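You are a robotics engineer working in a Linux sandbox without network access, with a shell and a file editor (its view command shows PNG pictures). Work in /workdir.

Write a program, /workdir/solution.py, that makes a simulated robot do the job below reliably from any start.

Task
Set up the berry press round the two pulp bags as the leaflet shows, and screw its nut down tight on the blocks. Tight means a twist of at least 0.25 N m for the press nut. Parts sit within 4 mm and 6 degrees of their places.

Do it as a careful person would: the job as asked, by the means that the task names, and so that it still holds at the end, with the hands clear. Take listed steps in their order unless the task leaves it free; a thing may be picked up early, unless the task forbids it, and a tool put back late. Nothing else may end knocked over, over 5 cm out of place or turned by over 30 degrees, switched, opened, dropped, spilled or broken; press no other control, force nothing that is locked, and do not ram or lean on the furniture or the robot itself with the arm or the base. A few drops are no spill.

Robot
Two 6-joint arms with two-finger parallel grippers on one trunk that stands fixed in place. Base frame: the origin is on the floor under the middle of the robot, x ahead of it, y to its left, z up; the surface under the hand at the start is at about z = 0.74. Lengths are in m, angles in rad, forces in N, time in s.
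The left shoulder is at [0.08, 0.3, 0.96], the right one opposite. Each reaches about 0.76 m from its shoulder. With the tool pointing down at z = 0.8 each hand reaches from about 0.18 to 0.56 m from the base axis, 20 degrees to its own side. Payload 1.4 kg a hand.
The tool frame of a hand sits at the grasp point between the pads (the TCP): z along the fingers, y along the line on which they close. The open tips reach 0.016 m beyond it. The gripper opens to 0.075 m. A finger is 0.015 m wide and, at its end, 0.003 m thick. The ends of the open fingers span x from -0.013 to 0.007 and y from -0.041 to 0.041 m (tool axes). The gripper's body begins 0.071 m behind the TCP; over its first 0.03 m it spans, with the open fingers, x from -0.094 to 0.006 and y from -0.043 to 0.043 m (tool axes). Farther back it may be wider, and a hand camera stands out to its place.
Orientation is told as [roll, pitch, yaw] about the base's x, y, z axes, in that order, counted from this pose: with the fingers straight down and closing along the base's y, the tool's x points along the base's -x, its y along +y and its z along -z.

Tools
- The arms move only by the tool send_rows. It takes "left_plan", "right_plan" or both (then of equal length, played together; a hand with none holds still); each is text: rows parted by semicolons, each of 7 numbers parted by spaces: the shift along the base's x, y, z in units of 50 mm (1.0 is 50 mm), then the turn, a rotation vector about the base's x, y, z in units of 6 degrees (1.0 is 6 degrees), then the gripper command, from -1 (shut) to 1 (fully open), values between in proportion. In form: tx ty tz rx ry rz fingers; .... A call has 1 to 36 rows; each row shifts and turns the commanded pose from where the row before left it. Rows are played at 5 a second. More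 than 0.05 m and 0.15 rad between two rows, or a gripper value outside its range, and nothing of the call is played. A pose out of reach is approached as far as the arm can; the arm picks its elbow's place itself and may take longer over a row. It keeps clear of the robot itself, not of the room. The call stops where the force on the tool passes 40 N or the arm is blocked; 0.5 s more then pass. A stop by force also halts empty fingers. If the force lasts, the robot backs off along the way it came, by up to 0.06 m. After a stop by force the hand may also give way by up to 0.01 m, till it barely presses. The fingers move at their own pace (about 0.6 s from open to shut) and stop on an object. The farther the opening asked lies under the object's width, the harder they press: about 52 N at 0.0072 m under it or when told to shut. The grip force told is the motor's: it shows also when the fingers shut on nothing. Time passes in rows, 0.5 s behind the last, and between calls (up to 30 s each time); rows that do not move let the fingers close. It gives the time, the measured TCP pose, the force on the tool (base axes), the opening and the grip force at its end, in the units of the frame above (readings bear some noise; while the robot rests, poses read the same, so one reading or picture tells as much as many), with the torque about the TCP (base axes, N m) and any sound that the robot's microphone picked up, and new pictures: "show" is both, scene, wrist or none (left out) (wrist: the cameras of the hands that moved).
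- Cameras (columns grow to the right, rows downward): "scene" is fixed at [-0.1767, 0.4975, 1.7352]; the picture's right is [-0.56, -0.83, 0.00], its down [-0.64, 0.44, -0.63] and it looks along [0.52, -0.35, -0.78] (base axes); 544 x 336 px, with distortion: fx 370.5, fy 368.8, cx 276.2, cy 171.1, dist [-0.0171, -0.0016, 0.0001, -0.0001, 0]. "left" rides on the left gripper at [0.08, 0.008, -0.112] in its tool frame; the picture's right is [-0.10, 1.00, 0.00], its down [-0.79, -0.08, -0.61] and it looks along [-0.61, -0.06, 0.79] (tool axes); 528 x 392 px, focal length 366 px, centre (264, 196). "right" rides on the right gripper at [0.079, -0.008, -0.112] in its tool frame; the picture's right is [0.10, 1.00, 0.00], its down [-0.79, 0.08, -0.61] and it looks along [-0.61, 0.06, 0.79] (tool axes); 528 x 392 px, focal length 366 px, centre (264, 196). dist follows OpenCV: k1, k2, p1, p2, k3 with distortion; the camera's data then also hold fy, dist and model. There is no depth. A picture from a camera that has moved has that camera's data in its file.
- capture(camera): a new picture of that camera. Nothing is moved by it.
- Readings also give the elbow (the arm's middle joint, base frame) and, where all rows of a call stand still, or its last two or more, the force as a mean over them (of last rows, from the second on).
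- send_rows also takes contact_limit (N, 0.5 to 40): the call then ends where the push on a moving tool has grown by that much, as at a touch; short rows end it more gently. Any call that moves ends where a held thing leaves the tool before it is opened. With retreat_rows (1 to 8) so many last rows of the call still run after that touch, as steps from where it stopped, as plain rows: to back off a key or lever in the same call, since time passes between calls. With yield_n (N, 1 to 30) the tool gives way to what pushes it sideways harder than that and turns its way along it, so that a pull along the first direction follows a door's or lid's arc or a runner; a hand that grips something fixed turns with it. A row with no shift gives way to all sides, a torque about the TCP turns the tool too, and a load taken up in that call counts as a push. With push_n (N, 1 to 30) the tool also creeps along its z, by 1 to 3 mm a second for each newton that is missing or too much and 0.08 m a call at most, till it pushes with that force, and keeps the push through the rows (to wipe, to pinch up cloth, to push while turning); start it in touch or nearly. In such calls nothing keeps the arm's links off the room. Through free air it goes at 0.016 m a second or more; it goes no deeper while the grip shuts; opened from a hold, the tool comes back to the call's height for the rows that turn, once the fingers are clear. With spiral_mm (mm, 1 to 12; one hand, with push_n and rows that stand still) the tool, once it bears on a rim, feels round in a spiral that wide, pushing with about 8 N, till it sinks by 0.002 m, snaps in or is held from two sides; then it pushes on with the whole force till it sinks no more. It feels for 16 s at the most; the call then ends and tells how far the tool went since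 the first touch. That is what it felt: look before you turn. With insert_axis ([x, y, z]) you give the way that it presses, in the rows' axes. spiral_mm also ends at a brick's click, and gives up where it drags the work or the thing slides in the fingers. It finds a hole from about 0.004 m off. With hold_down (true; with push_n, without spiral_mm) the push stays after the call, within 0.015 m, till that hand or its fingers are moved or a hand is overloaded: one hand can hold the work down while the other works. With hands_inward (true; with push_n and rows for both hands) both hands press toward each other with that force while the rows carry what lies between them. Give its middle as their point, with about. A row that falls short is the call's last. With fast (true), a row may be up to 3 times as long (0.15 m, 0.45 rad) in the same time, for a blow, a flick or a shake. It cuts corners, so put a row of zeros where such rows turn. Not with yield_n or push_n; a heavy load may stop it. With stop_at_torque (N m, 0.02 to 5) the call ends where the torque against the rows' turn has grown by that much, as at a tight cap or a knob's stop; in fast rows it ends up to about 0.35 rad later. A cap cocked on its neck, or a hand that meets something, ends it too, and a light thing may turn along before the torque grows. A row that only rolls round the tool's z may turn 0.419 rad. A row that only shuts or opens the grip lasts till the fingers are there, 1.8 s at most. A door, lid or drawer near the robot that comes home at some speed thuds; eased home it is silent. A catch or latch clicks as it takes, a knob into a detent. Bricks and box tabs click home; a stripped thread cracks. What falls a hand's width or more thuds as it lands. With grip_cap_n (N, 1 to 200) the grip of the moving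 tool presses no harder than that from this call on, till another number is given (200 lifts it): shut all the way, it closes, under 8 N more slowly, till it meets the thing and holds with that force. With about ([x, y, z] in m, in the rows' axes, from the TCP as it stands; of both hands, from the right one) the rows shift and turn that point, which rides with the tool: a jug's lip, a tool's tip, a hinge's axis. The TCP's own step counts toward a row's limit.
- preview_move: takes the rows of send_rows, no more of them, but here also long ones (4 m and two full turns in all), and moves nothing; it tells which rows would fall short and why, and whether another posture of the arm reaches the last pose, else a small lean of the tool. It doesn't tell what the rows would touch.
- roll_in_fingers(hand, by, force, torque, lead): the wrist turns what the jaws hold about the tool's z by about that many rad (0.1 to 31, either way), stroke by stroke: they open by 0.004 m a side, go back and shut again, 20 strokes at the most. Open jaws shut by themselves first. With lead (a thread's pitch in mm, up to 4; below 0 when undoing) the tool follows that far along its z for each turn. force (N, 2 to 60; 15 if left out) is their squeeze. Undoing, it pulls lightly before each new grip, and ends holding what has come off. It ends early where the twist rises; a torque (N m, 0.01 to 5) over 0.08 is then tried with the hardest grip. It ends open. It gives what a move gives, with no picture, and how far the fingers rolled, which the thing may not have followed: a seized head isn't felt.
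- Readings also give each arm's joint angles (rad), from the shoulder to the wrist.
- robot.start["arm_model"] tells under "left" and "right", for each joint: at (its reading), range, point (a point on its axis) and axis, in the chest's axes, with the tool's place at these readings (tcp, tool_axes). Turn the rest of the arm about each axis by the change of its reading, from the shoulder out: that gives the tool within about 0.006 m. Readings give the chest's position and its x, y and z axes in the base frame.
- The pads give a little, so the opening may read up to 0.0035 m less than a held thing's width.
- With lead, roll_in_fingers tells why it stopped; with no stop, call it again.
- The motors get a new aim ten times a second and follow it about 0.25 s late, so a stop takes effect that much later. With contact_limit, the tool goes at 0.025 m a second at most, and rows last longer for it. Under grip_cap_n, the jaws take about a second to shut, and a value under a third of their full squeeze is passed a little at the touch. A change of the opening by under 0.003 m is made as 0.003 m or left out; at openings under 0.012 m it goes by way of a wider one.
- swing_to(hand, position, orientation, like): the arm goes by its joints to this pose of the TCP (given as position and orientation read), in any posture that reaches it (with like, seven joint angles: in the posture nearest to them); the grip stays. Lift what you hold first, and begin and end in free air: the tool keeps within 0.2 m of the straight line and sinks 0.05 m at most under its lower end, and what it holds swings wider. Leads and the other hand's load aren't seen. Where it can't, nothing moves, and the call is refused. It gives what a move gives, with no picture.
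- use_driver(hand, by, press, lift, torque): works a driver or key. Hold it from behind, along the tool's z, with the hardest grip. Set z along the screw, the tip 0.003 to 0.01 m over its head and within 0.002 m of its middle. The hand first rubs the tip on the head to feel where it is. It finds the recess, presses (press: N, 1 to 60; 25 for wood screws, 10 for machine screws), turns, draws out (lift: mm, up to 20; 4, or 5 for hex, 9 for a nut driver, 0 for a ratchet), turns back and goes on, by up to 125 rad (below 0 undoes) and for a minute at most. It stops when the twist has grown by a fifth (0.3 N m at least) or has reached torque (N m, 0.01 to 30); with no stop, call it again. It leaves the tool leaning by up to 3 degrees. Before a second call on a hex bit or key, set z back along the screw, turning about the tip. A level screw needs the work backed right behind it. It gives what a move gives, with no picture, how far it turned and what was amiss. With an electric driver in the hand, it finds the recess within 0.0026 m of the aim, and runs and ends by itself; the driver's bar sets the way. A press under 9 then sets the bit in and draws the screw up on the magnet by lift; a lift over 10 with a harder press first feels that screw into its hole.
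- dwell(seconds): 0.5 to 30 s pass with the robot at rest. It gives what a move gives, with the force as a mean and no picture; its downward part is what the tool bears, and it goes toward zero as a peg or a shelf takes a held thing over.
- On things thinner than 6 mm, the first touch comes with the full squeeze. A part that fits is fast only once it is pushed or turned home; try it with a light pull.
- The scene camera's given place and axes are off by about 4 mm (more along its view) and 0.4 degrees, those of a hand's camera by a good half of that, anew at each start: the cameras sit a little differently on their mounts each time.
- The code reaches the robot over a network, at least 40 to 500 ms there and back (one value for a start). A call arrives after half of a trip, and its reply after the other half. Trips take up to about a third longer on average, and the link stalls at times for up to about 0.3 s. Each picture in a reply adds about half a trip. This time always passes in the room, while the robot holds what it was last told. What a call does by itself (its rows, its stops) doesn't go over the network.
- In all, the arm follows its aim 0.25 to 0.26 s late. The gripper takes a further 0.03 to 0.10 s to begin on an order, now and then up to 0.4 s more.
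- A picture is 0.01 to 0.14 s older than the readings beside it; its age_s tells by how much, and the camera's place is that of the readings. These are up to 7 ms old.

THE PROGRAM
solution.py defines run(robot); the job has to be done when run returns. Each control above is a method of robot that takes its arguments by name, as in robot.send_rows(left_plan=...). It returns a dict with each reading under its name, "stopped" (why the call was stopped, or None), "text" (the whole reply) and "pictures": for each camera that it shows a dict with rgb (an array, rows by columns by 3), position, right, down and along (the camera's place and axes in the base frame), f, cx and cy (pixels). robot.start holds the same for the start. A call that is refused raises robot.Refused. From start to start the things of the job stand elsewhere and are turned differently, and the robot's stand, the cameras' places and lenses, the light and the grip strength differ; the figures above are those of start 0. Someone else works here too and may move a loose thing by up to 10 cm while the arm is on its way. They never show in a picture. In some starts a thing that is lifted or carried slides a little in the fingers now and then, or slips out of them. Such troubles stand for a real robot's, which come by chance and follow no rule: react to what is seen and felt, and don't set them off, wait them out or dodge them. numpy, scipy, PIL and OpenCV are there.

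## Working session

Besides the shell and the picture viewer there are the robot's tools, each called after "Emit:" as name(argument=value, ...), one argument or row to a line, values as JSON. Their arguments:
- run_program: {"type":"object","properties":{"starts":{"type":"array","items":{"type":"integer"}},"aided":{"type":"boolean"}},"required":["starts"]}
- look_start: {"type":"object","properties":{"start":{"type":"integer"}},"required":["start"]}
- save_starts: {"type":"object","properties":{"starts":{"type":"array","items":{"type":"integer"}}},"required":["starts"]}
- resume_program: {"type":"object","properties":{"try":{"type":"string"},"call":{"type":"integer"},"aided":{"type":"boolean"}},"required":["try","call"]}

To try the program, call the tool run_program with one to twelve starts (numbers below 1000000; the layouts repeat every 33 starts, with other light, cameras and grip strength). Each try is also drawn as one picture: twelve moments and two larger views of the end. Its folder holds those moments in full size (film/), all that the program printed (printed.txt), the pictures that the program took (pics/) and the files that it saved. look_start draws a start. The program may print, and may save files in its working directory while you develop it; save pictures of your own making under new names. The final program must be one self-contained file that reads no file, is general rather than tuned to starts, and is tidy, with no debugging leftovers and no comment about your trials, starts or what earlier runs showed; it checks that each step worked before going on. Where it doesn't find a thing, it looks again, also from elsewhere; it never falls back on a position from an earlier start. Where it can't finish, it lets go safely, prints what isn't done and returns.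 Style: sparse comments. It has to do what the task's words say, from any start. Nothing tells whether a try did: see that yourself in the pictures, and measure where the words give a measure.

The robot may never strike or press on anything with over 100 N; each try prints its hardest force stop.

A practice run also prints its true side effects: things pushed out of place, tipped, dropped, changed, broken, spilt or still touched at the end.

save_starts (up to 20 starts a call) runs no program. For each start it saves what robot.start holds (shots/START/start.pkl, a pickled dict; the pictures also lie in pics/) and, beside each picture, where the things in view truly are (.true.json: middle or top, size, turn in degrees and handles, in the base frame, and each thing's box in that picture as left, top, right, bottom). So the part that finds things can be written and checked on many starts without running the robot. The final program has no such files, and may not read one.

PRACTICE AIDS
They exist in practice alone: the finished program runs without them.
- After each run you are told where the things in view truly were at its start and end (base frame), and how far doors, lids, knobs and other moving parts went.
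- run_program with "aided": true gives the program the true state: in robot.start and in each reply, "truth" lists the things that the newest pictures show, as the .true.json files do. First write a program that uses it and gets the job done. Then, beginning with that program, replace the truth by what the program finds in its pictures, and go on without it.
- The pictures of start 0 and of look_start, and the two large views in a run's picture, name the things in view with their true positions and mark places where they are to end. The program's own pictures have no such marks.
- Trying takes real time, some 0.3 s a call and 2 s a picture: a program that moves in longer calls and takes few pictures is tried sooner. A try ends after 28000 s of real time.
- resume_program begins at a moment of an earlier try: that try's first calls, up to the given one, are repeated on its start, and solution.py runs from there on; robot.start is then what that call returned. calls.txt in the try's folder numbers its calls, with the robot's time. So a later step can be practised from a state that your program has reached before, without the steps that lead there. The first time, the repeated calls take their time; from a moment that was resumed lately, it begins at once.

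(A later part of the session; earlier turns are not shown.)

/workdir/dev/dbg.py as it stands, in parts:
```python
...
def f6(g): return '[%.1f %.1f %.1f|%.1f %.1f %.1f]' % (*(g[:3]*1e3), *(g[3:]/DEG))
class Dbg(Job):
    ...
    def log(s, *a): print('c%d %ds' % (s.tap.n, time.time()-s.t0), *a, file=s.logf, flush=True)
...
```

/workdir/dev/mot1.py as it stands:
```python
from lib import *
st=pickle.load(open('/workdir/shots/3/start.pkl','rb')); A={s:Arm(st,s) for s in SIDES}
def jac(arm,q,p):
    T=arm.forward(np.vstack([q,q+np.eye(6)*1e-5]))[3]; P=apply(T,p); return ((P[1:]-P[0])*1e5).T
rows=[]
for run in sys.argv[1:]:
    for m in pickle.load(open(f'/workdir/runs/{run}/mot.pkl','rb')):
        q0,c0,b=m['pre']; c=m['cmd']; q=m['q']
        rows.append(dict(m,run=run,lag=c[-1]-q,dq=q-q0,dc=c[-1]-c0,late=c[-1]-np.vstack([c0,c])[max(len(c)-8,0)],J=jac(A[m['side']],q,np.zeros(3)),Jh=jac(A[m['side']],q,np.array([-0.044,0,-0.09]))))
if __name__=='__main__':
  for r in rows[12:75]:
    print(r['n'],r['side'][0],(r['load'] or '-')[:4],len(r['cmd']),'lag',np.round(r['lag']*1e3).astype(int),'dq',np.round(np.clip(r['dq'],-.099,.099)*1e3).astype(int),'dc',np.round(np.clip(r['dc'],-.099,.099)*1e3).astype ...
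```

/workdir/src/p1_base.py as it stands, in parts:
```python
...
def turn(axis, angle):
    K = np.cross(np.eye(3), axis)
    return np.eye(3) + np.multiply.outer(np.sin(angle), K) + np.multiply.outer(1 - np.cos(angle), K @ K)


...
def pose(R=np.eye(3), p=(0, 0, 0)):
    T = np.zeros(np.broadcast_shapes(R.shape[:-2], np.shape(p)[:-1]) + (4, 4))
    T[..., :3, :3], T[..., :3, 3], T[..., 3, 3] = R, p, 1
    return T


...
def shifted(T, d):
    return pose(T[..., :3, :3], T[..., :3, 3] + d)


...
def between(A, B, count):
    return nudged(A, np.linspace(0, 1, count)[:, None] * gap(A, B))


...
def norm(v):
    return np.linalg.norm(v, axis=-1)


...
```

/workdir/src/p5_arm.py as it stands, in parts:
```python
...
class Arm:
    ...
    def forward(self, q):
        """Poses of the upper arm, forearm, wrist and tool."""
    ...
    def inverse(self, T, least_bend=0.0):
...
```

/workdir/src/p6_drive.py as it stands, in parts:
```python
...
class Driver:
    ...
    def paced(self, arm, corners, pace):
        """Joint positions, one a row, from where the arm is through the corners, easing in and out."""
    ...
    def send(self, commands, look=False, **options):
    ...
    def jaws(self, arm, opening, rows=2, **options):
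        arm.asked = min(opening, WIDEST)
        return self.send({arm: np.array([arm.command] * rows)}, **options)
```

```bash
cd /workdir; cat runs/013_start3/log.txt | cut -c1-130 | sed -n '150,300p' | grep -v "  move"; cd dev; python mot1.py 013_start3 | head -64
```

```text
c113 382s   see r staple n50 e0.65 c0.75 [1.0 0.2 -4.4|0.5 -3.6 0.2] 
c115 386s   see lr staple n39 e0.65 c0.76 [0.1 0.1 -0.2|0.1 0.3 -0.2] 
c117 392s   let go
c120 396s   see lr staple n18 e0.62 c0.49 [-1.4 -0.9 -3.6|0.4 -0.8 -0.2] 
c120 396s   result [0.1 -0.0 -3.3|0.3 -1.3 0.1]
c120 397s PICK staple left at [ 0.292 -0.11   0.766] grip [ 0.     6.686 48.781] tilt 7 width 33.6
c122 405s   see l staple n51 e0.86 c0.90 [0.6 0.3 0.0|0.0 -0.2 0.4] 
c124 410s   see l staple n63 e0.87 c0.91 [0.3 0.0 -0.0|0.1 -0.5 0.1] 
c129 421s   see l staple n90 e0.82 c0.88 [-0.7 -0.1 2.8|-1.0 2.2 -0.6] 
c129 421s PUT staple -1 [0.412 0.027 0.841]
c130 426s   see l staple n89 e0.78 c0.88 [-0.0 -0.1 0.1|-0.1 0.1 0.0] 
c131 435s   see r staple n52 e0.56 c0.72 [2.4 0.3 -4.0|0.1 -0.2 0.0] 
c133 440s   see lr staple n88 e0.77 c0.85 [-0.1 0.1 -0.0|-0.3 -0.1 0.0] 
c135 447s   let go
c138 453s   see lr staple n51 e0.83 c0.79 [0.9 0.8 -4.6|-0.5 -1.2 1.1] 
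c138 453s   result [1.5 0.2 -4.3|-0.7 -1.4 1.0]
c138 453s SAVED staple
c138 454s PICK board left at [0.322 0.394 0.758] grip [34.    12.881 33.146] tilt 56 width 17.2
c140 465s   see l board n143 e0.81 c0.93 [-0.6 1.0 0.0|-0.0 0.1 0.1] 
c141 469s   see l board n220 e0.82 c0.92 [0.3 -0.5 -0.1|-0.0 0.0 -0.2] 
c146 479s   see l board n223 e0.82 c0.93 [1.1 -0.4 0.2|0.9 0.2 0.2] 
c146 479s PUT board 1 [0.495 0.025 0.847]
c147 489s   see l board n223 e0.78 c0.96 [0.0 0.0 0.4|-0.0 0.1 0.1] BAD:press
c148 498s   see r board n166 e0.72 c0.88 [0.0 0.1 -0.6|0.1 -0.6 -0.2] 
c150 503s   see lr board n223 e0.78 c0.97 [-0.2 0.1 0.3|-0.2 0.3 -0.1] 
c154 515s   let go
c157 520s   see lr board n152 e0.76 c0.94 [0.3 0.7 0.1|-0.1 -0.1 0.3] 
c157 520s   result [0.3 0.8 -0.1|-0.1 -0.3 0.2]
c157 520s PICK board left at [0.336 0.174 0.758] grip [ 34.    -21.677  34.883] tilt 42 width 17.2
c159 529s   see l board n167 e0.78 c0.93 [0.3 -0.4 -0.0|-0.0 0.0 0.1] 
c160 532s   see l board n232 e0.73 c0.90 [-0.2 0.0 -0.0|-0.1 0.1 0.3] 
c165 542s   see l board n223 e0.80 c0.94 [1.8 -0.2 0.8|0.5 0.7 -0.1] 
c165 542s PUT board -1 [0.495 0.025 0.847]
c166 553s   see l board n223 e0.75 c0.97 [-0.5 0.0 1.1|-0.1 -0.8 0.4] 
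c167 562s   see r board n219 e0.69 c0.94 [1.2 -0.0 -1.5|0.3 0.6 -0.3] 
c169 566s   see lr board n224 e0.73 c0.97 [-0.4 0.0 0.5|0.0 -0.2 0.1] 
c170 571s   let go
c173 576s   see lr board n141 e0.74 c0.97 [-3.6 2.1 -5.2|0.4 1.0 -0.2] 
c173 576s   result [2.0 0.4 0.1|0.1 -0.3 0.1]
c173 576s SAVED board
c173 579s PICK block right at [ 0.404 -0.39   0.753] grip [-29.411   0.     27.883] tilt 42 width 25.6
c175 589s   see r block n101 e0.86 c0.95 [-1.7 -2.6 0.0|0.0 -0.0 -0.3] 
c176 592s   see r block n116 e0.83 c0.87 [0.6 0.4 0.0|0.0 0.0 -0.1] 
c180 600s   see r block n109 e0.85 c0.93 [0.2 0.1 -0.0|-0.1 0.3 0.4] 
c180 600s PUT block 1 [0.519 0.025 0.883]
c181 607s   see r block n110 e0.71 c0.91 [0.7 -0.1 -0.7|0.3 0.1 -0.3] 
c182 613s   see l block n134 e0.77 c0.93 [0.4 -0.2 0.3|0.3 -0.1 -0.7] 
c184 619s   see rl block n127 e0.78 c0.94 [-0.5 0.0 0.0|-0.0 0.2 0.1] 
c188 628s   let go
c191 634s   see rl block n145 e0.76 c0.94 [0.4 0.2 -0.6|-0.2 -1.2 -0.2] 
c191 634s   result [1.5 0.7 -0.1|-0.2 -1.2 -0.1]
c191 638s PICK block right at [ 0.484 -0.14   0.753] grip [38.79   0.    28.618] tilt 28 width 25.6
c193 649s   see r block n130 e0.82 c0.89 [-0.4 0.2 -0.0|0.1 -0.0 0.2] 
c194 652s   see r block n127 e0.83 c0.90 [0.3 0.1 0.0|-0.0 0.0 -0.0] 
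c199 665s   see r block n122 e0.79 c0.93 [0.7 0.4 -1.4|-0.4 0.3 -0.3] 
c199 665s PUT block -1 [0.471 0.025 0.883]
c200 674s   see r block n119 e0.69 c0.90 [0.4 -0.0 -0.2|-0.0 0.2 0.1] 
c201 682s   see l block n142 e0.76 c0.93 [0.3 -0.3 1.0|0.6 -0.5 -0.4] 
c203 688s   see rl block n137 e0.75 c0.96 [-0.6 -0.1 -0.5|0.1 0.3 0.2] 
c206 696s   let go
c209 703s   see rl block n157 e0.77 c0.97 [1.4 -0.5 -0.2|-0.1 -1.4 0.2] 
c209 703s   result [-0.2 -0.3 -0.2|-0.2 -1.1 0.2]
c209 703s SAVED block
7 l - 25 lag [ 3  0 -1  7 12 13] dq [ 99  35 -99  60  99  99] dc [ 99  39 -99  74  99  99] lev [-0.25 -0.27]
8 r - 24 lag [ -2   8 -11   0 -11 -13] dq [-99  99 -99 -99 -99 -99] dc [-99  99 -99 -99 -99 -99] lev [-0.6  -0.35]
9 r - 5 lag [ -4  -9   0   7 -11  -3] dq [ -5  -4 -10  17  -1  -1] dc [ -7 -21   1  24  -1   9] lev [-0.6  -0.35]
10 r - 4 lag [ -2  -7   2 -12  -8  -2] dq [-2 -6  7 -4 -6  2] dc [  1  -4   9 -23  -2   2] lev [-0.6  -0.35]
11 r - 10 lag [  0  -5   8 -15   1  -3] dq [  2  55  65 -99   0   0] dc [  3  57  70 -99   8  -2] lev [-0.6  -0.34]
12 r - 5 lag [  1 -16  11 -17  10   4] dq [ -2 -18  29 -17  -1   0] dc [ -1 -29  33 -19   8   7] lev [-0.6  -0.34]
13 r - 4 lag [ 1 -7  2 -8  5  5] dq [  2 -10  12  -6   8  -1] dc [ 3 -2  3  3  3  1] lev [-0.6  -0.34]
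14 r - 4 lag [ 0 -2 16 -1 -5  7] dq [  0   5 -22   3  -2   1] dc [ -2  11  -9  10 -12   2] lev [-0.6  -0.35]
15 r - 6 lag [ 0  6 -4 13  4  4] dq [  0  -8  20 -15  -9   3] dc [0 0 0 0 0 0] lev [-0.6  -0.35]
16 r bag 10 lag [ -1  -4 -20 -13  -7   2] dq [  0 -55 -42  99   5  -2] dc [ -1 -65 -58  99  -5  -4] lev [-0.59 -0.34]
17 r bag 28 lag [ -1  -4   2 -45  22  -3] dq [ 99 -99  99 -98  99  99] dc [ 99 -99  99 -99  99  99] lev [-0.5  -0.32]
18 l - 15 lag [-1  6 -5  8 16 -4] dq [-99  99 -99 -88  99 -92] dc [-99  99 -99 -86  99 -99] lev [-0.44 -0.25]
19 r bag 9 lag [  0   3  -2 -42  33 -11] dq [-17  26  94 -99  13  -6] dc [-17  32  93 -99  24 -15] lev [-0.49 -0.31]
21 r bag 8 lag [  0  -9   4 -43  34  -8] dq [  9  -3  21 -37  18 -20] dc [ 10 -15  27 -38  19 -17] lev [-0.49 -0.31]
22 r bag 4 lag [ -1  -9   3 -39  30   6] dq [-3  1  3 -2  7  6] dc [-5  0  2  2  2 21] lev [-0.49 -0.31]
23 r bag 4 lag [  0 -10   0 -36  26  -2] dq [ 2 -2  3 -1 -2 -1] dc [  3  -2   0   2  -6 -10] lev [-0.49 -0.31]
24 r bag 8 lag [ -2  -1   9 -52  22  -9] dq [ -4   8  21 -32   3   0] dc [ -7  17  30 -48   0  -7] lev [-0.49 -0.31]
25 r - 3 lag [-1  0 -3 -3 10 -7] dq [ -1  -1  12 -49  12  -2] dc [0 0 0 0 0 0] lev [-0.49 -0.31]
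26 r - 10 lag [  0 -11   2   9   8  -3] dq [ -2 -67 -69  99  13   1] dc [ -1 -78 -64  99  11   5] lev [-0.49 -0.33]
28 r - 23 lag [ -2  -2  -3  10  -4 -10] dq [-99 -99  99  99 -99 -99] dc [-99 -99  99  99 -99 -99] lev [-0.25 -0.27]
29 l - 15 lag [ 1 -1 10 -7 -9  8] dq [ 56  99 -99  61 -99  99] dc [ 58  99 -99  51 -99  99] lev [-0.47 -0.24]
30 l - 5 lag [  2   2   5 -10  -8  -9] dq [  1   3   0 -31   0 -19] dc [  2   6  -6 -33   2 -36] lev [-0.48 -0.24]
31 l - 10 lag [  1   9 -13   8  -9   4] dq [  1  29  99 -99   1   3] dc [  0  36  99 -99  -1  16] lev [-0.47 -0.24]
32 l - 5 lag [  1   4  -2   8 -12  11] dq [  0  10 -32  34  -3   2] dc [  1   5 -21  35  -6   9] lev [-0.48 -0.24]
33 l - 4 lag [  0  -1  -1  -9 -11   4] dq [  2  -2   7 -10   1   7] dc [  0  -7   9 -27   2   0] lev [-0.48 -0.24]
34 l - 6 lag [ -2   7 -19   0 -10   6] dq [ 2 -8 18 -9 -2 -2] dc [0 0 0 0 0 0] lev [-0.47 -0.24]
35 l bag 10 lag [ 0 -9 -6  8 14  0] dq [  0 -31 -98  99 -20   1] dc [  2 -48 -85  99   4  -5] lev [-0.47 -0.24]
37 l bag 37 lag [  3   5 -10 -33 -16   1] dq [-99 -99  99 -99 -99 -99] dc [-99 -99  99 -99 -99 -99] lev [-0.45 -0.31]
38 r - 16 lag [  0   3   3 -10  -9  11] dq [ 99  99 -99 -99 -99  99] dc [ 99  99 -99 -99 -99  99] lev [-0.43 -0.29]
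39 l bag 10 lag [  0  -2   7 -50  -4  10] dq [ 34  41  78 -99  21  37] dc [ 30  37  92 -99  33  45] lev [-0.45 -0.3 ]
41 l bag 9 lag [ -1 -15   9 -53  -9   9] dq [  1  -9  32 -49  -1  12] dc [  0 -22  34 -52  -6  11] lev [-0.45 -0.3 ]
42 l bag 4 lag [ -1 -13   2 -45  -9  -1] dq [ -1  -5  11 -13   2   1] dc [ -1  -4   4  -5   1 -10] lev [-0.45 -0.3 ]
43 l bag 4 lag [ -2 -11  -1 -39 -12  -2] dq [ 1 -1 -3 -1  0 -1] dc [ 1  1 -6  5 -3 -2] lev [-0.45 -0.31]
44 l bag 8 lag [ -1   1   1 -38  -6   6] dq [  6   6  31 -47   1   3] dc [  7  18  33 -47   8  12] lev [-0.45 -0.3 ]
45 l - 3 lag [  1   1   2 -40  -3   8] dq [-2  0 -1  2 -3 -2] dc [0 0 0 0 0 0] lev [-0.45 -0.3 ]
46 l - 10 lag [ 0 -6 -6 15 -9 -2] dq [ -1 -76 -69  99  -2   1] dc [ -2 -82 -77  99  -7  -9] lev [-0.45 -0.32]
48 r - 16 lag [  0  -4  -4  10  10 -12] dq [-99 -99  99  99  99 -99] dc [-99 -99  99  99  99 -99] lev [-0.25 -0.27]
49 l - 23 lag [ 1  4 -1 -8  9  9] dq [ 99  99 -99  99  99  99] dc [ 99  99 -99  99  99  99] lev [-0.45 -0.27]
50 l - 5 lag [ 0  3  2 10  7 10] dq [ 3  8 -1 17  6 -1] dc [ 1  7  2 35  4  0] lev [-0.45 -0.27]
51 l - 10 lag [-1 10 -9  0  3 10] dq [ -2  30  99 -99   0   1] dc [ -2  36  99 -99  -5   1] lev [-0.44 -0.26]
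52 l - 4 lag [  1   5 -10  16   7  13] dq [  1  11 -14  16   0  -1] dc [  3   6 -15  32   4   1] lev [-0.45 -0.26]
53 l - 4 lag [ 0 -2  1  5  7  9] dq [  0   1 -10   3   1   8] dc [ 0 -6  0 -8  1  4] lev [-0.45 -0.26]
54 l - 4 lag [ 1 -3  7  1  6 -4] dq [ 0 -1  2 -2  0 -1] dc [  0  -2   9  -5  -1 -13] lev [-0.45 -0.26]
55 l - 6 lag [ 1 -4 10 -2  5 -3] dq [ 0  1 -2  3  1 -1] dc [0 0 0 0 0 0] lev [-0.45 -0.26]
56 l half 10 lag [ 2 -5 -6 11  4  2] dq [ -2 -35 -99  99  -2   0] dc [ -1 -35 -99  99  -3   5] lev [-0.45 -0.27]
57 l half 19 lag [ -2   4  -8   4  -6 -16] dq [-99  28 -99  99 -99 -99] dc [-99  38 -99  99 -99 -99] lev [-0.46 -0.27]
58 r - 17 lag [ -1   5  -6 -10 -11   5] dq [ 99  99 -99 -99 -99  29] dc [ 99  99 -99 -99 -99  44] lev [-0.42 -0.33]
59 l half 9 lag [  1  -3   8 -16  14 -12] dq [-16  21  85 -99   8 -16] dc [-13  14  99 -99  29 -12] lev [-0.46 -0.27]
61 l half 4 lag [  2 -12   8 -18   1  -6] dq [-5 -4  6 -2 -3 -3] dc [ -4 -14   5  -3 -16   3] lev [-0.46 -0.27]
62 l half 4 lag [  1 -13  13 -17   3  -5] dq [ 4  0 -3 -2  3  2] dc [ 4 -1  2 -2  5  4] lev [-0.46 -0.27]
63 l half 4 lag [  1 -13   8 -15   0  -7] dq [-5 -3  9 -1 -3 -2] dc [-4 -2  4  1 -6 -4] lev [-0.46 -0.27]
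64 l half 5 lag [ -2  -5  13 -24   1 -11] dq [ -1   9  15 -28   1  -6] dc [ -5  17  20 -37   2 -10] lev [-0.46 -0.27]
65 l - 3 lag [ -1  -4   6 -11   1 -11] dq [ -1   0   7 -13   0   0] dc [0 0 0 0 0 0] lev [-0.46 -0.27]
66 l - 10 lag [-1 -1  5  6  4 -5] dq [  3  -5 -99  99   0   3] dc [  4  -2 -99  99   3   8] lev [-0.46 -0.27]
68 l - 17 lag [ 0  1 -5  9 10  6] dq [ 99 -99  99  99  99  99] dc [ 99 -99  99  99  99  99] lev [-0.25 -0.27]
69 r - 23 lag [-4  8 -6  8  6  7] dq [-99  99 -99  99  99  99] dc [-99  99 -99  99  99  99] lev [-0.5 -0.3]
70 r - 5 lag [ -2  -1 -10  -2   2 -11] dq [-11  -2  20 -18  -1  -8] dc [ -9 -11  15 -29  -5 -27] lev [-0.5 -0.3]
71 r - 4 lag [ 0 -1 -7 12  4 -2] dq [  2   2 -15   9   0   2] dc [  4   2 -11  23   3  11] lev [-0.5 -0.3]
72 r - 10 lag [  0   4   3 -13   5  -3] dq [ -2  28  99 -99  -1  -1] dc [ -1  33  99 -99  -1  -2] lev [-0.5  -0.29]
73 r - 4 lag [  1  -4   5 -10   2   2] dq [ 2 -1  3 -1  2  0] dc [ 3 -9  6  2 -1  5] lev [-0.5  -0.29]
74 r - 6 lag [ 0 -4 -8  2  6  3] dq [  1   0  13 -12  -3  -1] dc [0 0 0 0 0 0] lev [-0.5  -0.29]
75 r half 10 lag [ 0 -9 -5 -2  0 -4] dq [ -1 -28 -99  99   1   2] dc [ -1 -33 -99  99  -4  -6] lev [-0.49 -0.3 ]
76 r half 22 lag [  0  -1  12 -29  10   9] dq [ 99 -99  19  99  46  99] dc [ 99 -99  36  91  56  99] lev [-0.47 -0.29]
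```

```bash
cd /workdir; cat > solution.py <<'EOF'
import sys
exec(open('/workdir/dev/dbg.py').read())
def run(robot):
    j = Dbg(robot); d = j.driver; arm = j.arms[0]
    def show(tag, o):
        j.log(tag, 't %.1f' % o['clock'], 'lag', np.round((arm.command - arm.q) * 1e3).astype(int), 'jr', np.round((arm.command - np.array(o['left_joint angles'])[[0,1,3,4,5,6]]) * 1e3).astype(int), f6(gap(arm.forward(arm.command)[3], arm.read)), np.round(o['left_contact_force']))
    def rest(n):
        for k in range(n): show('    rest', d.send({arm: np.array([arm.command])}))
    for x, z, pitch in ((0.45, 0.88, 10), (0.72, 0.86, 50)):
        q = arm.inverse(pose(turn(Y, -pitch * DEG) @ DOWN, (x, 0.2, z)))
        show('GO %s' % np.round(q, 2), d.send({arm: d.paced(arm, [q], 0.03)})); rest(4)
        for name, dq in (('q3+', (0,0,10,0,0,0)), ('q3+', (0,0,10,0,0,0)), ('q3-', (0,0,-10,0,0,0)), ('q3-', (0,0,-10,0,0,0)), ('q2+', (0,10,0,0,0,0)), ('q2-', (0,-10,0,0,0,0)), ('q2-', (0,-10,0,0,0,0)), ('q4+', (0,0,0,25,0,0)), ('q4-', (0,0,0,-25,0,0))):
            show(name, d.send({arm: np.array([arm.command + np.array(dq) * 1e-3])})); rest(3)
        show('shut', d.jaws(arm, 0, 4)); rest(2)
        show('open', d.jaws(arm, 0.06, 4)); rest(2)
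EOF
```

```text
(no output)
```

Emit:
run_program(
  starts=[3],
)

```text
start 3: the program ran to its end; ended at 97 s after 94 calls; force stops 0; side effects: none; picture: runs/017_start3/film.png
truly, at the start (base frame, m): pulp bag middle [0.709, -0.105, 0.771], turned 137.0 degrees; basket half middle [0.591, -0.345, 0.787], turned -117.0 degrees; brass staple middle [0.303, -0.173, 0.766], turned -78.0 degrees; half-round board middle [0.329, 0.176, 0.758], turned -129.0 degrees; press block middle [0.404, -0.387, 0.753], turned 172.0 degrees; pulp bag middle [0.547, 0.191, 0.771], turned 180.0 degrees; basket half middle [0.487, 0.36, 0.787], turned 45.0 degrees; brass staple middle [0.289, -0.108, 0.766], turned -78.0 degrees; half-round board middle [0.312, 0.396, 0.758], turned 43.0 degrees; press block middle [0.481, -0.135, 0.753], turned 57.0 degrees; press nut middle [0.331, 0.002, 0.758], turned 0.0 degrees; staple holder middle [0.296, -0.141, 0.754], turned -78.0 degrees; leaflet middle [0.763, 0.254, 0.873], turned -80.0 degrees
truly, at the end (base frame, m): pulp bag middle [0.709, -0.105, 0.771], turned 137.0 degrees; basket half middle [0.591, -0.345, 0.787], turned -117.0 degrees; brass staple middle [0.303, -0.173, 0.766], turned -78.0 degrees; half-round board middle [0.329, 0.176, 0.758], turned -129.0 degrees; press block middle [0.404, -0.387, 0.753], turned 172.0 degrees; pulp bag middle [0.547, 0.191, 0.771], turned 180.0 degrees; basket half middle [0.487, 0.36, 0.787], turned 45.0 degrees; brass staple middle [0.289, -0.108, 0.766], turned -78.0 degrees; half-round board middle [0.312, 0.396, 0.758], turned 43.0 degrees; press block middle [0.481, -0.135, 0.753], turned 57.0 degrees; press nut middle [0.331, 0.002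, 0.758], turned 0.0 degrees; leaflet middle [0.763, 0.254, 0.873], turned -80.0 degrees; staple holder middle [0.296, -0.141, 0.754], turned -78.0 degrees
```

```bash
cd /workdir; cut -d' ' -f3- runs/017_start3/log.txt | sed 's/jr \[[^]]*\]//' | cut -c1-120
```

```text
GO [-0.24  0.55  1.5   0.92  1.53 -0.24] t 1.9 lag [ -2   1   3 -15 -10 -12]  [-3.0 0.2 1.1|-0.3 0.8 -0.7] [-3.  1. -0.]
    rest t 2.9 lag [  0   2   2 -10  -6 -11]  [-1.9 0.2 1.2|-0.1 0.4 -0.6] [1. 0. 1.]
    rest t 3.8 lag [  0   2   2 -10  -6 -11]  [-1.9 0.2 1.1|-0.1 0.4 -0.6] [1. 0. 1.]
    rest t 4.8 lag [ -1   1   3 -11  -6 -11]  [-1.9 0.2 1.1|-0.1 0.5 -0.6] [0. 0. 1.]
    rest t 5.7 lag [ -1   1   2 -11  -6 -11]  [-2.0 0.2 1.1|-0.1 0.5 -0.6] [-0.  0.  1.]
q3+ t 6.8 lag [  0   4  -2  -4  -7 -12]  [-1.5 -0.2 1.0|-0.2 0.2 -0.7] [3. 0. 2.]
    rest t 7.7 lag [  2   4  -2  -4  -5 -10]  [-1.7 -0.7 0.9|-0.1 0.2 -0.7] [2. 0. 1.]
    rest t 8.6 lag [  2   4  -2  -4  -5 -10]  [-1.7 -0.7 0.9|-0.1 0.2 -0.7] [2. 1. 1.]
    rest t 9.5 lag [ 2  4 -3 -4 -5 -9]  [-1.8 -0.7 0.8|-0.1 0.2 -0.7] [2. 1. 1.]
q3+ t 10.5 lag [ 1  0  6 -5 -4 -8]  [0.3 -0.9 1.5|-0.2 0.0 -0.6] [0. 0. 1.]
    rest t 11.4 lag [ 1  1  5 -5 -4 -8]  [0.2 -0.8 1.4|-0.2 0.0 -0.6] [1. 1. 2.]
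    rest t 12.3 lag [ 1 -1  7 -7 -5 -8]  [0.1 -0.8 1.3|-0.2 0.1 -0.6] [1. 0. 2.]
    rest t 13.3 lag [ 1 -1  6 -6 -5 -8]  [-0.0 -0.8 1.2|-0.2 0.1 -0.6] [ 0. -0.  2.]
q3- t 14.2 lag [ -2   1  -6  -2  -6 -10]  [-2.2 0.8 -1.0|-0.1 0.4 -0.5] [-2.  0.  0.]
    rest t 15.2 lag [ 0  0 -3 -2 -5 -9]  [-1.5 0.1 -0.5|-0.1 0.3 -0.5] [-7.  2.  0.]
    rest t 16.2 lag [-1  0 -2 -3 -5 -9]  [-1.4 0.1 -0.5|-0.1 0.3 -0.5] [-5.  1. -0.]
    rest t 17.1 lag [-1  0 -2 -3 -5 -9]  [-1.4 0.1 -0.5|-0.1 0.3 -0.5] [-5.  0. -0.]
q3- t 18.0 lag [ 0 -1  0 -2 -5 -9]  [-0.6 -0.2 -0.2|-0.2 0.2 -0.5] [-5.  1. -0.]
    rest t 18.9 lag [ 0 -1  1 -2 -5 -9]  [-0.5 -0.2 -0.1|-0.2 0.2 -0.5] [-4.  1. -1.]
    rest t 19.9 lag [ 0 -1  1 -2 -5 -9]  [-0.5 -0.2 -0.1|-0.2 0.2 -0.5] [-5.  0.  0.]
    rest t 20.8 lag [-1 -1  2 -3 -5 -9]  [-0.4 -0.2 -0.1|-0.2 0.2 -0.5] [-5.  1. -1.]
q2+ t 21.8 lag [ 0  5  0 -3 -5 -9]  [-0.4 -0.3 2.0|-0.3 -0.1 -0.5] [0. 1. 2.]
    rest t 22.8 lag [ 0  5 -1 -2 -5 -9]  [-0.5 -0.3 1.9|-0.3 -0.1 -0.5] [1. 1. 2.]
    rest t 23.7 lag [-1  5 -1 -2 -5 -9]  [-0.5 -0.2 1.8|-0.3 -0.1 -0.5] [-0. -0.  2.]
    rest t 24.6 lag [-1  4  1 -4 -6 -9]  [-0.6 -0.2 1.7|-0.3 0.0 -0.5] [-0. -0.  2.]
q2- t 25.6 lag [ 0 -2 -5  0 -5 -8]  [-2.0 -0.2 -2.1|-0.1 0.5 -0.5] [ 7. -2.  0.]
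    rest t 26.5 lag [  1  -2  -5   0  -6 -10]  [-2.0 -0.4 -2.0|-0.1 0.5 -0.6] [ 6. -2. -1.]
    rest t 27.4 lag [  1  -2  -5   0  -6 -10]  [-2.0 -0.4 -2.0|-0.1 0.5 -0.6] [ 5. -1. -0.]
    rest t 28.4 lag [  1  -2  -4  -1  -6 -10]  [-2.0 -0.4 -1.9|-0.1 0.5 -0.6] [ 5. -2. -1.]
q2- t 29.4 lag [ -1  -4   1  -2  -6 -10]  [-0.7 -0.1 -1.4|-0.1 0.4 -0.6] [ 4. -0. -0.]
    rest t 30.4 lag [ 0 -4  1 -2 -6 -9]  [-0.7 -0.3 -1.4|-0.1 0.4 -0.6] [ 1. -0. -2.]
    rest t 31.4 lag [ 0 -4  1 -2 -6 -9]  [-0.7 -0.3 -1.4|-0.1 0.4 -0.6] [ 1. -0. -2.]
    rest t 32.3 lag [ 0 -5  2 -2 -6 -9]  [-0.6 -0.3 -1.3|-0.1 0.4 -0.6] [ 1.  0. -1.]
q4+ t 33.3 lag [-1 -4  0 11 -6 -9]  [2.3 -0.9 -1.4|-0.3 -0.3 -0.5] [ 0. -1. -1.]
    rest t 34.2 lag [-1 -3  0  9 -6 -9]  [1.7 -0.7 -1.3|-0.3 -0.2 -0.5] [ 2. -1. -1.]
    rest t 35.1 lag [-1 -3  0  9 -6 -9]  [1.7 -0.7 -1.2|-0.3 -0.2 -0.5] [ 1. -0. -1.]
    rest t 36.1 lag [-1 -3  0  9 -6 -9]  [1.7 -0.7 -1.2|-0.3 -0.2 -0.5] [ 1. -0. -1.]
q4- t 37.0 lag [ -2  -5   2 -14  -6  -9]  [-3.0 1.0 -1.2|-0.0 1.0 -0.4] [ 1. -0. -1.]
    rest t 37.9 lag [ -2  -4   1 -10  -6  -9]  [-2.2 0.9 -1.1|-0.1 0.8 -0.4] [ 0. -1. -1.]
    rest t 38.9 lag [ -2  -4   1 -10  -6  -9]  [-2.2 0.9 -1.1|-0.1 0.8 -0.4] [-0. -0. -1.]
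    rest t 39.8 lag [ -3  -4   2 -10  -6  -9]  [-2.1 0.9 -1.1|-0.1 0.8 -0.4] [ 0.  0. -1.]
shut t 41.7 lag [-2 -4  1 -8 -6 -8]  [-1.9 0.5 -1.0|-0.1 0.6 -0.4] [ 2. -3. -0.]
    rest t 42.6 lag [-2 -4  1 -8 -6 -8]  [-1.9 0.5 -1.0|-0.1 0.6 -0.4] [ 2. -1. -0.]
    rest t 43.6 lag [-2 -3  1 -8 -6 -8]  [-1.9 0.5 -0.9|-0.1 0.6 -0.4] [ 2.  0. -0.]
open t 45.5 lag [-1 -3 -2 -5 -4 -8]  [-2.0 0.6 -1.4|-0.0 0.6 -0.4] [ 6. -2.  1.]
    rest t 46.5 lag [-1 -2 -2 -5 -4 -8]  [-2.1 0.6 -1.4|-0.0 0.6 -0.4] [ 6. -0.  2.]
    rest t 47.5 lag [-1 -2 -2 -5 -4 -8]  [-2.1 0.6 -1.3|-0.0 0.6 -0.4] [ 6. -1. -1.]
GO [-0.18  1.16  0.73  0.39  1.44 -0.11] t 50.7 lag [  1   0  12 -27  -8  13]  [-2.8 -1.8 0.8|-0.7 0.9 0.1] [-12.   1.  
    rest t 51.6 lag [  0  -2  16 -28  -8  12]  [-2.3 -1.7 0.9|-0.7 0.8 0.1] [-12.   2.  -0.]
    rest t 52.6 lag [  1  -4  19 -27  -7  11]  [-1.8 -2.0 1.1|-0.6 0.7 0.1] [-9.  1.  1.]
    rest t 53.5 lag [  1  -1  14 -20  -6  11]  [-1.3 -1.6 1.5|-0.6 0.5 0.1] [-0.  0.  2.]
    rest t 54.5 lag [  1  -1  14 -20  -6  11]  [-1.3 -1.6 1.4|-0.6 0.5 0.1] [-1.  0.  1.]
q3+ t 55.5 lag [ 0  4 -1 -9 -8  9]  [-1.7 -1.5 0.3|-0.6 0.4 -0.0] [ 4. -1.  1.]
    rest t 56.4 lag [ 0  3 -2 -9 -8  9]  [-1.7 -1.5 0.1|-0.6 0.4 -0.0] [ 4. -0.  2.]
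    rest t 57.3 lag [  0   1   2 -12  -6   9]  [-1.7 -1.4 0.0|-0.6 0.5 0.1] [ 3. -1.  1.]
    rest t 58.3 lag [  0   2   1 -11  -6   9]  [-1.8 -1.4 -0.1|-0.6 0.5 0.1] [ 3. -2.  1.]
q3+ t 59.2 lag [ 0  2  6 -8 -7 10]  [-0.3 -1.7 2.5|-0.7 0.1 0.1] [-3.  1.  3.]
    rest t 60.1 lag [ 0  3  3 -7 -7  9]  [-0.4 -1.6 2.3|-0.7 0.1 0.1] [0. 0. 2.]
    rest t 61.1 lag [  0   1   8 -11  -7  10]  [-0.5 -1.6 2.2|-0.7 0.2 0.1] [ 0. -0.  2.]
    rest t 62.0 lag [  0   1   8 -11  -7  10]  [-0.5 -1.6 2.0|-0.7 0.2 0.1] [0. 0. 2.]
q3- t 62.9 lag [ 0  2 -4 -8 -6  8]  [-2.3 -1.2 -1.6|-0.4 0.6 0.0] [ 0. -1. -0.]
    rest t 63.9 lag [  1  -1   4 -13  -5   8]  [-1.7 -1.4 -0.8|-0.4 0.6 0.0] [-8.  2. -0.]
    rest t 64.8 lag [  1  -2   6 -14  -6   8]  [-1.6 -1.4 -0.7|-0.4 0.6 0.0] [-9.  1.  0.]
    rest t 65.8 lag [  1  -2   6 -14  -6   8]  [-1.6 -1.4 -0.7|-0.4 0.6 0.0] [-7.  1. -1.]
q3- t 66.7 lag [ 2  3 -6 -7 -3  8]  [-2.5 -1.5 -1.8|-0.4 0.6 0.1] [ 6. -2.  1.]
    rest t 67.6 lag [ 2  4 -8 -6 -3  8]  [-2.6 -1.5 -1.8|-0.4 0.6 0.1] [ 7. -1.  1.]
    rest t 68.5 lag [ 2  4 -8 -6 -3  8]  [-2.6 -1.5 -1.8|-0.4 0.6 0.1] [ 6. -1.  0.]
    rest t 69.5 lag [ 2  2 -5 -9 -3  8]  [-2.6 -1.5 -1.9|-0.4 0.7 0.1] [ 5. -1.  1.]
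q2+ t 70.5 lag [  0  12 -14  -1  -5   8]  [-2.0 -0.8 1.9|-0.5 0.2 0.1] [-2. -1.  1.]
    rest t 71.5 lag [  0  10 -11  -2  -5   8]  [-1.8 -1.0 1.5|-0.5 0.2 0.1] [-12.   3.   0.]
    rest t 72.4 lag [  0  10 -11  -2  -5   8]  [-1.8 -1.0 1.6|-0.5 0.2 0.1] [-11.   1.   1.]
    rest t 73.4 lag [  0   9 -10  -3  -5   8]  [-1.7 -1.0 1.6|-0.5 0.2 0.1] [-10.   1.   1.]
q2- t 74.3 lag [ 1 -6  2 -7 -3  8]  [-1.6 -1.5 -3.9|-0.4 0.6 0.1] [ 2. -0.  0.]
    rest t 75.3 lag [  1  -9  14 -10  -4   8]  [-0.1 -1.4 -1.8|-0.4 0.3 0.1] [-8.  1. -0.]
    rest t 76.2 lag [  1  -9  14 -11  -4   8]  [-0.1 -1.5 -1.7|-0.4 0.3 0.1] [-8.  2. -1.]
    rest t 77.2 lag [  1 -10  16 -12  -4   8]  [0.0 -1.5 -1.6|-0.4 0.3 0.1] [-7.  1. -1.]
q2- t 78.2 lag [  1 -13   4  -6  -3   9]  [-1.9 -1.5 -7.7|-0.3 0.9 0.1] [12. -2. -1.]
    rest t 79.1 lag [  1 -10   0  -3  -3   8]  [-1.7 -1.1 -7.1|-0.3 0.8 0.1] [ 9. -2. -3.]
    rest t 80.1 lag [  1 -10   1  -4  -3   8]  [-1.7 -1.1 -7.0|-0.3 0.8 0.1] [ 9. -0. -1.]
    rest t 81.1 lag [  1 -11   3  -5  -3   8]  [-1.6 -1.1 -6.8|-0.3 0.8 0.1] [ 8. -1. -2.]
q4+ t 82.0 lag [  1 -16  23   2  -2   8]  [3.3 -1.8 -1.0|-0.5 -0.5 0.2] [-5.  2. -2.]
    rest t 83.1 lag [  0 -14  18   0  -5   7]  [2.3 -1.8 -1.5|-0.5 -0.2 0.0] [10. -2. -1.]
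    rest t 84.0 lag [  0 -14  18   0  -5   7]  [2.3 -1.8 -1.5|-0.5 -0.2 0.0] [10. -1. -1.]
    rest t 85.0 lag [  0 -13  17   1  -5   7]  [2.2 -1.7 -1.4|-0.5 -0.2 0.0] [ 9. -2. -1.]
q4- t 86.0 lag [  1 -13  17 -22  -5   7]  [-2.1 -1.1 -5.2|-0.3 1.1 0.0] [-1. -0. -1.]
    rest t 86.9 lag [  0 -13  19 -23  -4   7]  [-1.7 -0.9 -4.2|-0.3 0.9 0.1] [-4.  1. -2.]
    rest t 87.9 lag [  0 -14  21 -24  -4   7]  [-1.6 -0.9 -4.1|-0.3 0.9 0.1] [-4.  1. -1.]
    rest t 88.8 lag [  0 -15  24 -25  -4   7]  [-1.5 -0.9 -3.9|-0.3 0.9 0.1] [-3.  1. -2.]
shut t 90.8 lag [ 1 -8  0 -8 -3  7]  [-2.5 -1.2 -6.8|-0.3 0.9 0.1] [ 3. -1. -1.]
    rest t 91.7 lag [ 1 -8  0 -8 -3  7]  [-2.5 -1.2 -6.6|-0.3 0.9 0.1] [ 4. -0. -2.]
    rest t 92.7 lag [  1  -9   3 -10  -3   7]  [-2.4 -1.2 -6.4|-0.3 0.9 0.1] [ 3. -1. -2.]
open t 94.6 lag [  0 -11  11 -13  -5   7]  [-1.4 -0.9 -4.9|-0.3 0.8 0.0] [ 3. -1. -1.]
    rest t 95.6 lag [  0 -11  11 -13  -5   7]  [-1.4 -0.9 -4.8|-0.3 0.8 0.0] [ 2. -0. -0.]
    rest t 96.5 lag [ 0 -9  6 -8 -5  7]  [-1.3 -0.9 -4.7|-0.4 0.7 0.1] [ 3. -0. -1.]
```

```bash
cd /workdir; ls runs/014_start3 runs/015_start3 | head -30; grep -n "" runs/014_start3/log.txt | cut -c1-150 | head -32
cat > solution.py <<'EOF'
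import sys
exec(open('/workdir/dev/dbg.py').read())
def run(robot):
    j = Dbg(robot); d = j.driver; arm = j.arms[0]
    def play(path, mode, hold=3):
        before = np.vstack([[arm.q] * 4, path])[:len(path)]
        sharp = {'old': 0.55, 'model': 0.55, 'sharp': 0.3, 'soft': 0.4}[mode]
        lead = STICTION * np.tanh((path - before) / (sharp * STICTION + 0.001))
        if mode == 'soft': lead = lead * (0.7, 0.7, 0.5, 0.8, 0.8, 0.8)
        cmd = path + lead - arm.bias; pred = arm.q.copy()
        for a in path + lead: pred = np.clip(pred, a - STICTION, a + STICTION)
        d.send({arm: np.vstack([cmd] + [cmd[-1:]] * hold)})
        arm.bias = arm.bias + 0.5 * (arm.q - (path[-1] if mode in ('old', 'soft') else pred))
    for x, z, pitch in ((0.47, 0.88, 20), (0.70, 0.87, 50)):
      for mode in ('old', 'model', 'sharp', 'soft'):
        rng = np.random.default_rng(1); E = []; arm.bias *= 0
        for k in range(9):
            T = pose(turn(UP, rng.uniform(-.5, .2)) @ turn(Y, -(pitch + rng.uniform(-5, 5)) * DEG) @ turn(UP, rng.uniform(-1, 1)) @ DOWN, (x + rng.uniform(-.02, .02), rng.uniform(0.12, 0.3), z + 0.02))
            play(d.paced(arm, [arm.inverse(shifted(T, LIFT))], 0.03), mode); e = [gap(arm.read, shifted(T, LIFT))]
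            for pace in (0.01, 0.005, 0.005, 0.005):
                play(d.paced(arm, arm.inverse(between(arm.read, T, 5))[1:], pace), mode); e.append(gap(arm.read, T))
            E.append(e)
        E = np.array(E) * 1e3
        print(x, mode, 'xy rms', np.sqrt((norm(E[..., :2]) ** 2).mean(0)).round(1), 'z rms', np.sqrt((E[..., 2] ** 2).mean(0)).round(1), 'max', norm(E[..., :3]).max(0).round(1))
EOF
```

```text
runs/014_start3:
calls.txt
film
film.png
log.txt
mot.pkl
nut.pkl
ov
pics
printed.txt
solution.py

runs/015_start3:
calls.txt
film
film.png
log.txt
mot.pkl
ov
pics
printed.txt
s0.pkl
s1.pkl
s10.pkl
s11.pkl
s12.pkl
s2.pkl
s3.pkl
s4.pkl
s5.pkl
1:c209 4s PICK nut left at [ 0.335 -0.001  0.759] grip [-2.524  0.    27.618] tilt 28 width 33.8
2:c210 13s   move r 1 [-2.6 -0.7 -0.3|0.1 0.2 -0.2] F [ 4. -2.  2.] op 34.4
3:c211 19s   move l 1 [1.7 -3.6 1.1|-0.7 -0.5 0.0] F [-3.  4.  1.] op 54.2
4:c211 19s   see l nut n255 e0.76 c0.96 [-0.1 -0.1 -0.0|0.0 -0.0 0.1] 
5:c212 22s   move l 4 [0.1 1.8 0.4|0.2 0.2 0.2] F [ 1. -2.  0.] op 54.2
6:c213 26s   move l 4 [-0.0 -0.7 -0.8|-0.0 0.1 -0.0] F [-1.  0.  2.] op 54.2
7:c213 27s   see l nut n336 e0.70 c0.90 [0.2 -0.0 -0.0|-0.0 -0.0 0.0] 
8:c214 29s   move l 4 [0.0 1.0 -0.4|-0.1 0.1 -0.0] F [ 2. -4. -2.] op 54.2
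9:c216 40s   move l 4 [-3.3 3.0 -2.0|0.8 0.7 -0.1] F [ 0.  0. -7.] op 33.7
10:c216 41s   see l nut n335 e0.75 c0.94 [-0.6 -0.1 0.1|-0.2 -0.2 -0.0] 
11:c217 53s   move l 3 [-3.4 1.1 -2.2|0.4 0.6 0.1] F [-7.  3. -7.] op 33.7
12:c217 54s   see l nut n333 e0.73 c0.90 [0.1 -0.1 -0.0|0.0 0.1 -0.0] 
13:c218 69s   move r 1 [-0.1 3.1 1.5|0.2 -0.3 0.5] F [-5. -2. -2.] op 0.0
14:c218 69s   see r nut n188 e0.75 c0.89 [0.6 0.1 -0.2|0.1 0.1 -0.1] 
15:c219 76s   move l 4 [-0.6 0.5 -1.7|0.3 0.7 0.3] F [ 8. -5. -1.] op 33.7
16:c220 77s   see lr nut n333 e0.72 c0.87 [-0.5 -0.1 0.2|0.0 0.1 -0.0] 
17:c221 82s   move l 4 [-1.3 0.2 -2.2|0.1 0.2 -0.1] F [ 9. -6.  0.] op 33.7
18:c222 85s   move l 4 [0.1 -0.1 1.1|-0.1 -0.1 0.1] F [ 2. -1. -2.] op 33.7
19:c223 88s   move l 4 [-0.2 -0.8 0.7|-0.1 0.1 -0.1] F [-9.  5. -6.] op 33.7
20:c225 91s   see lr nut n334 e0.72 c0.87 [0.0 0.0 -0.2|-0.0 -0.1 0.0] 
21:c225 91s truth [([0.491, 0.029, 0.958], -30.0, 0)] [0.4 -0.3 10.5|-0.1 -0.2 -0.0]
22:c226 98s   move l 4 [-0.9 0.7 -0.1|0.1 0.1 0.0] F [ 8. -4. -0.] op 33.7
23:c227 100s   see lr nut n334 e0.73 c0.88 [-0.2 -0.0 0.4|-0.0 0.2 0.0] 
24:c227 100s truth 0 [([0.49, 0.03, 0.947], -30.0, 1)] [-0.8 0.7 -1.0|0.3 0.3 -0.0]
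25:c228 106s   move l 4 [-0.1 0.2 -1.3|0.2 0.2 -0.0] F [10. -6. -1.] op 33.7
26:c229 108s   see lr nut n335 e0.73 c0.88 [0.0 -0.0 -0.2|-0.0 -0.1 -0.0] 
27:c229 108s truth -4 [([0.49, 0.03, 0.942], -30.0, 1)] [-0.5 0.5 -5.5|0.2 0.2 -0.0]
28:c230 114s   move l 4 [-0.3 0.7 -1.2|0.2 0.3 0.0] F [ 9. -6. -2.] op 33.7
29:c231 116s   see lr nut n335 e0.72 c0.87 [-0.0 -0.0 0.3|0.1 -0.5 0.1] 
30:c231 116s truth -8 [([0.49, 0.03, 0.938], -30.0, 0)] [-0.4 0.7 -9.5|-0.2 -0.0 -0.1]
31:c232 122s   move l 4 [-0.6 0.2 1.1|-0.0 0.0 -0.2] F [-8.  4. -2.] op 33.7
32:c233 124s   see lr nut n330 e0.72 c0.87 [0.1 0.0 -0.4|0.1 0.0 -0.0] 
```

Emit:
run_program(
  starts=[3,31],
)

```text
start 3: the program ran to its end; ended at 808 s after 360 calls; force stops 0; side effects: none; picture: runs/018_start3/film.png
truly, at the start (base frame, m): pulp bag middle [0.709, -0.105, 0.771], turned 137.0 degrees; basket half middle [0.591, -0.345, 0.787], turned -117.0 degrees; brass staple middle [0.303, -0.173, 0.766], turned -78.0 degrees; half-round board middle [0.329, 0.176, 0.758], turned -129.0 degrees; press block middle [0.404, -0.387, 0.753], turned 172.0 degrees; pulp bag middle [0.547, 0.191, 0.771], turned 180.0 degrees; basket half middle [0.487, 0.36, 0.787], turned 45.0 degrees; brass staple middle [0.289, -0.108, 0.766], turned -78.0 degrees; half-round board middle [0.312, 0.396, 0.758], turned 43.0 degrees; press block middle [0.481, -0.135, 0.753], turned 57.0 degrees; press nut middle [0.331, 0.002, 0.758], turned 0.0 degrees; staple holder middle [0.296, -0.141, 0.754], turned -78.0 degrees; leaflet middle [0.763, 0.254, 0.873], turned -80.0 degrees
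truly, at the end (base frame, m): pulp bag middle [0.709, -0.105, 0.771], turned 137.0 degrees; basket half middle [0.591, -0.345, 0.787], turned -117.0 degrees; brass staple middle [0.303, -0.173, 0.766], turned -78.0 degrees; half-round board middle [0.329, 0.176, 0.758], turned -129.0 degrees; press block middle [0.404, -0.387, 0.753], turned 172.0 degrees; pulp bag middle [0.547, 0.191, 0.771], turned 180.0 degrees; basket half middle [0.487, 0.36, 0.787], turned 45.0 degrees; brass staple middle [0.289, -0.108, 0.766], turned -78.0 degrees; half-round board middle [0.312, 0.396, 0.758], turned 43.0 degrees; press block middle [0.481, -0.135, 0.753], turned 57.0 degrees; press nut middle [0.331, 0.002, 0.758], turned 0.0 degrees; leaflet middle [0.763, 0.254, 0.873], turned -80.0 degrees; staple holder middle [0.296, -0.141, 0.754], turned -78.0 degrees
0.47 old xy rms [1.8 1.2 0.9 1.  1.2] z rms [1.  1.1 0.6 0.8 0.5] max [2.9 2.8 2.1 2.2 2. ]
0.47 model xy rms [0.9 1.4 0.8 1.  1.4] z rms [1.1 0.8 0.6 0.6 1. ] max [2.4 2.7 1.9 1.8 3.1]
0.47 sharp xy rms [1.2 1.  0.9 1.4 0.8] z rms [0.9 0.9 0.8 1.  0.8] max [2.3 2.2 1.8 3.9 1.7]
0.47 soft xy rms [1.1 1.  0.9 1.  0.7] z rms [1.1 1.  0.4 0.4 0.6] max [2.3 2.1 1.5 2.1 1.7]
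0.7 old xy rms [12.4  6.9  6.8  4.8  5.3] z rms [6.6 3.4 3.9 3.  2.1] max [28.7 20.6 20.1 14.6 15.4]
0.7 model xy rms [9.2 4.5 6.5 2.2 5.9] z rms [4.8 3.4 4.4 2.2 4.4] max [19.5 10.4 22.   5.8 20.3]
0.7 sharp xy rms [15.   8.6  6.4  5.8  6.5] z rms [8.3 4.8 2.9 2.7 3.9] max [45.6 22.9 16.2 17.5 21. ]
0.7 soft xy rms [15.9 11.1  7.1  6.7  7.4] z rms [8.  5.5 3.1 4.1 3.9] max [44.2 33.1 16.5 19.7 23.5]

start 31: the program ran to its end; ended at 878 s after 360 calls; force stops 0; side effects: none; picture: runs/018_start31/film.png
truly, at the start (base frame, m): pulp bag middle [0.646, -0.262, 0.771], turned 37.0 degrees; basket half middle [0.51, -0.346, 0.787], turned -174.0 degrees; brass staple middle [0.389, -0.237, 0.766], turned -78.0 degrees; half-round board middle [0.378, 0.101, 0.758], turned 108.0 degrees; press block middle [0.452, -0.521, 0.753], turned 149.0 degrees; pulp bag middle [0.578, 0.144, 0.771], turned -127.0 degrees; basket half middle [0.556, 0.322, 0.787], turned 61.0 degrees; brass staple middle [0.376, -0.172, 0.766], turned -78.0 degrees; half-round board middle [0.39, 0.309, 0.758], turned -17.0 degrees; press block middle [0.362, -0.374, 0.753], turned -109.0 degrees; press nut middle [0.373, -0.019, 0.758], turned 156.0 degrees; staple holder middle [0.383, -0.204, 0.754], turned -78.0 degrees
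truly, at the end (base frame, m): pulp bag middle [0.646, -0.262, 0.771], turned 37.0 degrees; basket half middle [0.51, -0.346, 0.787], turned -174.0 degrees; brass staple middle [0.389, -0.237, 0.766], turned -78.0 degrees; half-round board middle [0.378, 0.101, 0.758], turned 108.0 degrees; press block middle [0.452, -0.521, 0.753], turned 149.0 degrees; pulp bag middle [0.578, 0.144, 0.771], turned -127.0 degrees; basket half middle [0.556, 0.322, 0.787], turned 61.0 degrees; brass staple middle [0.376, -0.172, 0.766], turned -78.0 degrees; half-round board middle [0.39, 0.309, 0.758], turned -17.0 degrees; press block middle [0.362, -0.374, 0.753], turned -109.0 degrees; press nut middle [0.373, -0.019, 0.758], turned 156.0 degrees; staple holder middle [0.383, -0.204, 0.754], turned -78.0 degrees; leaflet middle [0.814, 0.116, 0.873], turned -83.0 degrees
0.47 old xy rms [1.5 1.4 0.8 1.4 1. ] z rms [1.2 0.9 1.  1.1 0.9] max [2.8 2.7 2.2 3.6 2.3]
0.47 model xy rms [1.5 1.4 1.3 1.1 0.7] z rms [1.1 0.5 1.  0.7 0.6] max [3.  2.1 2.9 1.8 1.5]
0.47 sharp xy rms [1.6 1.8 1.2 1.5 1.5] z rms [0.9 0.8 0.8 1.4 1.2] max [2.6 3.4 2.2 4.1 4. ]
0.47 soft xy rms [1.4 1.4 0.7 1.  0.9] z rms [0.9 0.9 0.6 0.8 0.7] max [2.2 2.5 1.6 1.7 2.5]
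0.7 old xy rms [12.2  7.1  6.5  4.9  4.4] z rms [5.4 2.1 4.  4.1 2.4] max [31.5 19.3 19.2 14.2 12.4]
0.7 model xy rms [13.6  9.   5.8  5.7  5.8] z rms [6.8 3.4 1.9 3.6 3.2] max [35.5 24.6 13.1 18.7 18.1]
0.7 sharp xy rms [15.5 10.8  7.4  5.6  6.9] z rms [6.9 5.6 3.7 2.8 3.5] max [42.5 32.5 17.8 16.8 21.5]
0.7 soft xy rms [17.  12.9  8.6  8.1  9.2] z rms [7.8 3.8 2.1 4.6 4.9] max [47.9 37.5 22.  23.6 29.2]
```

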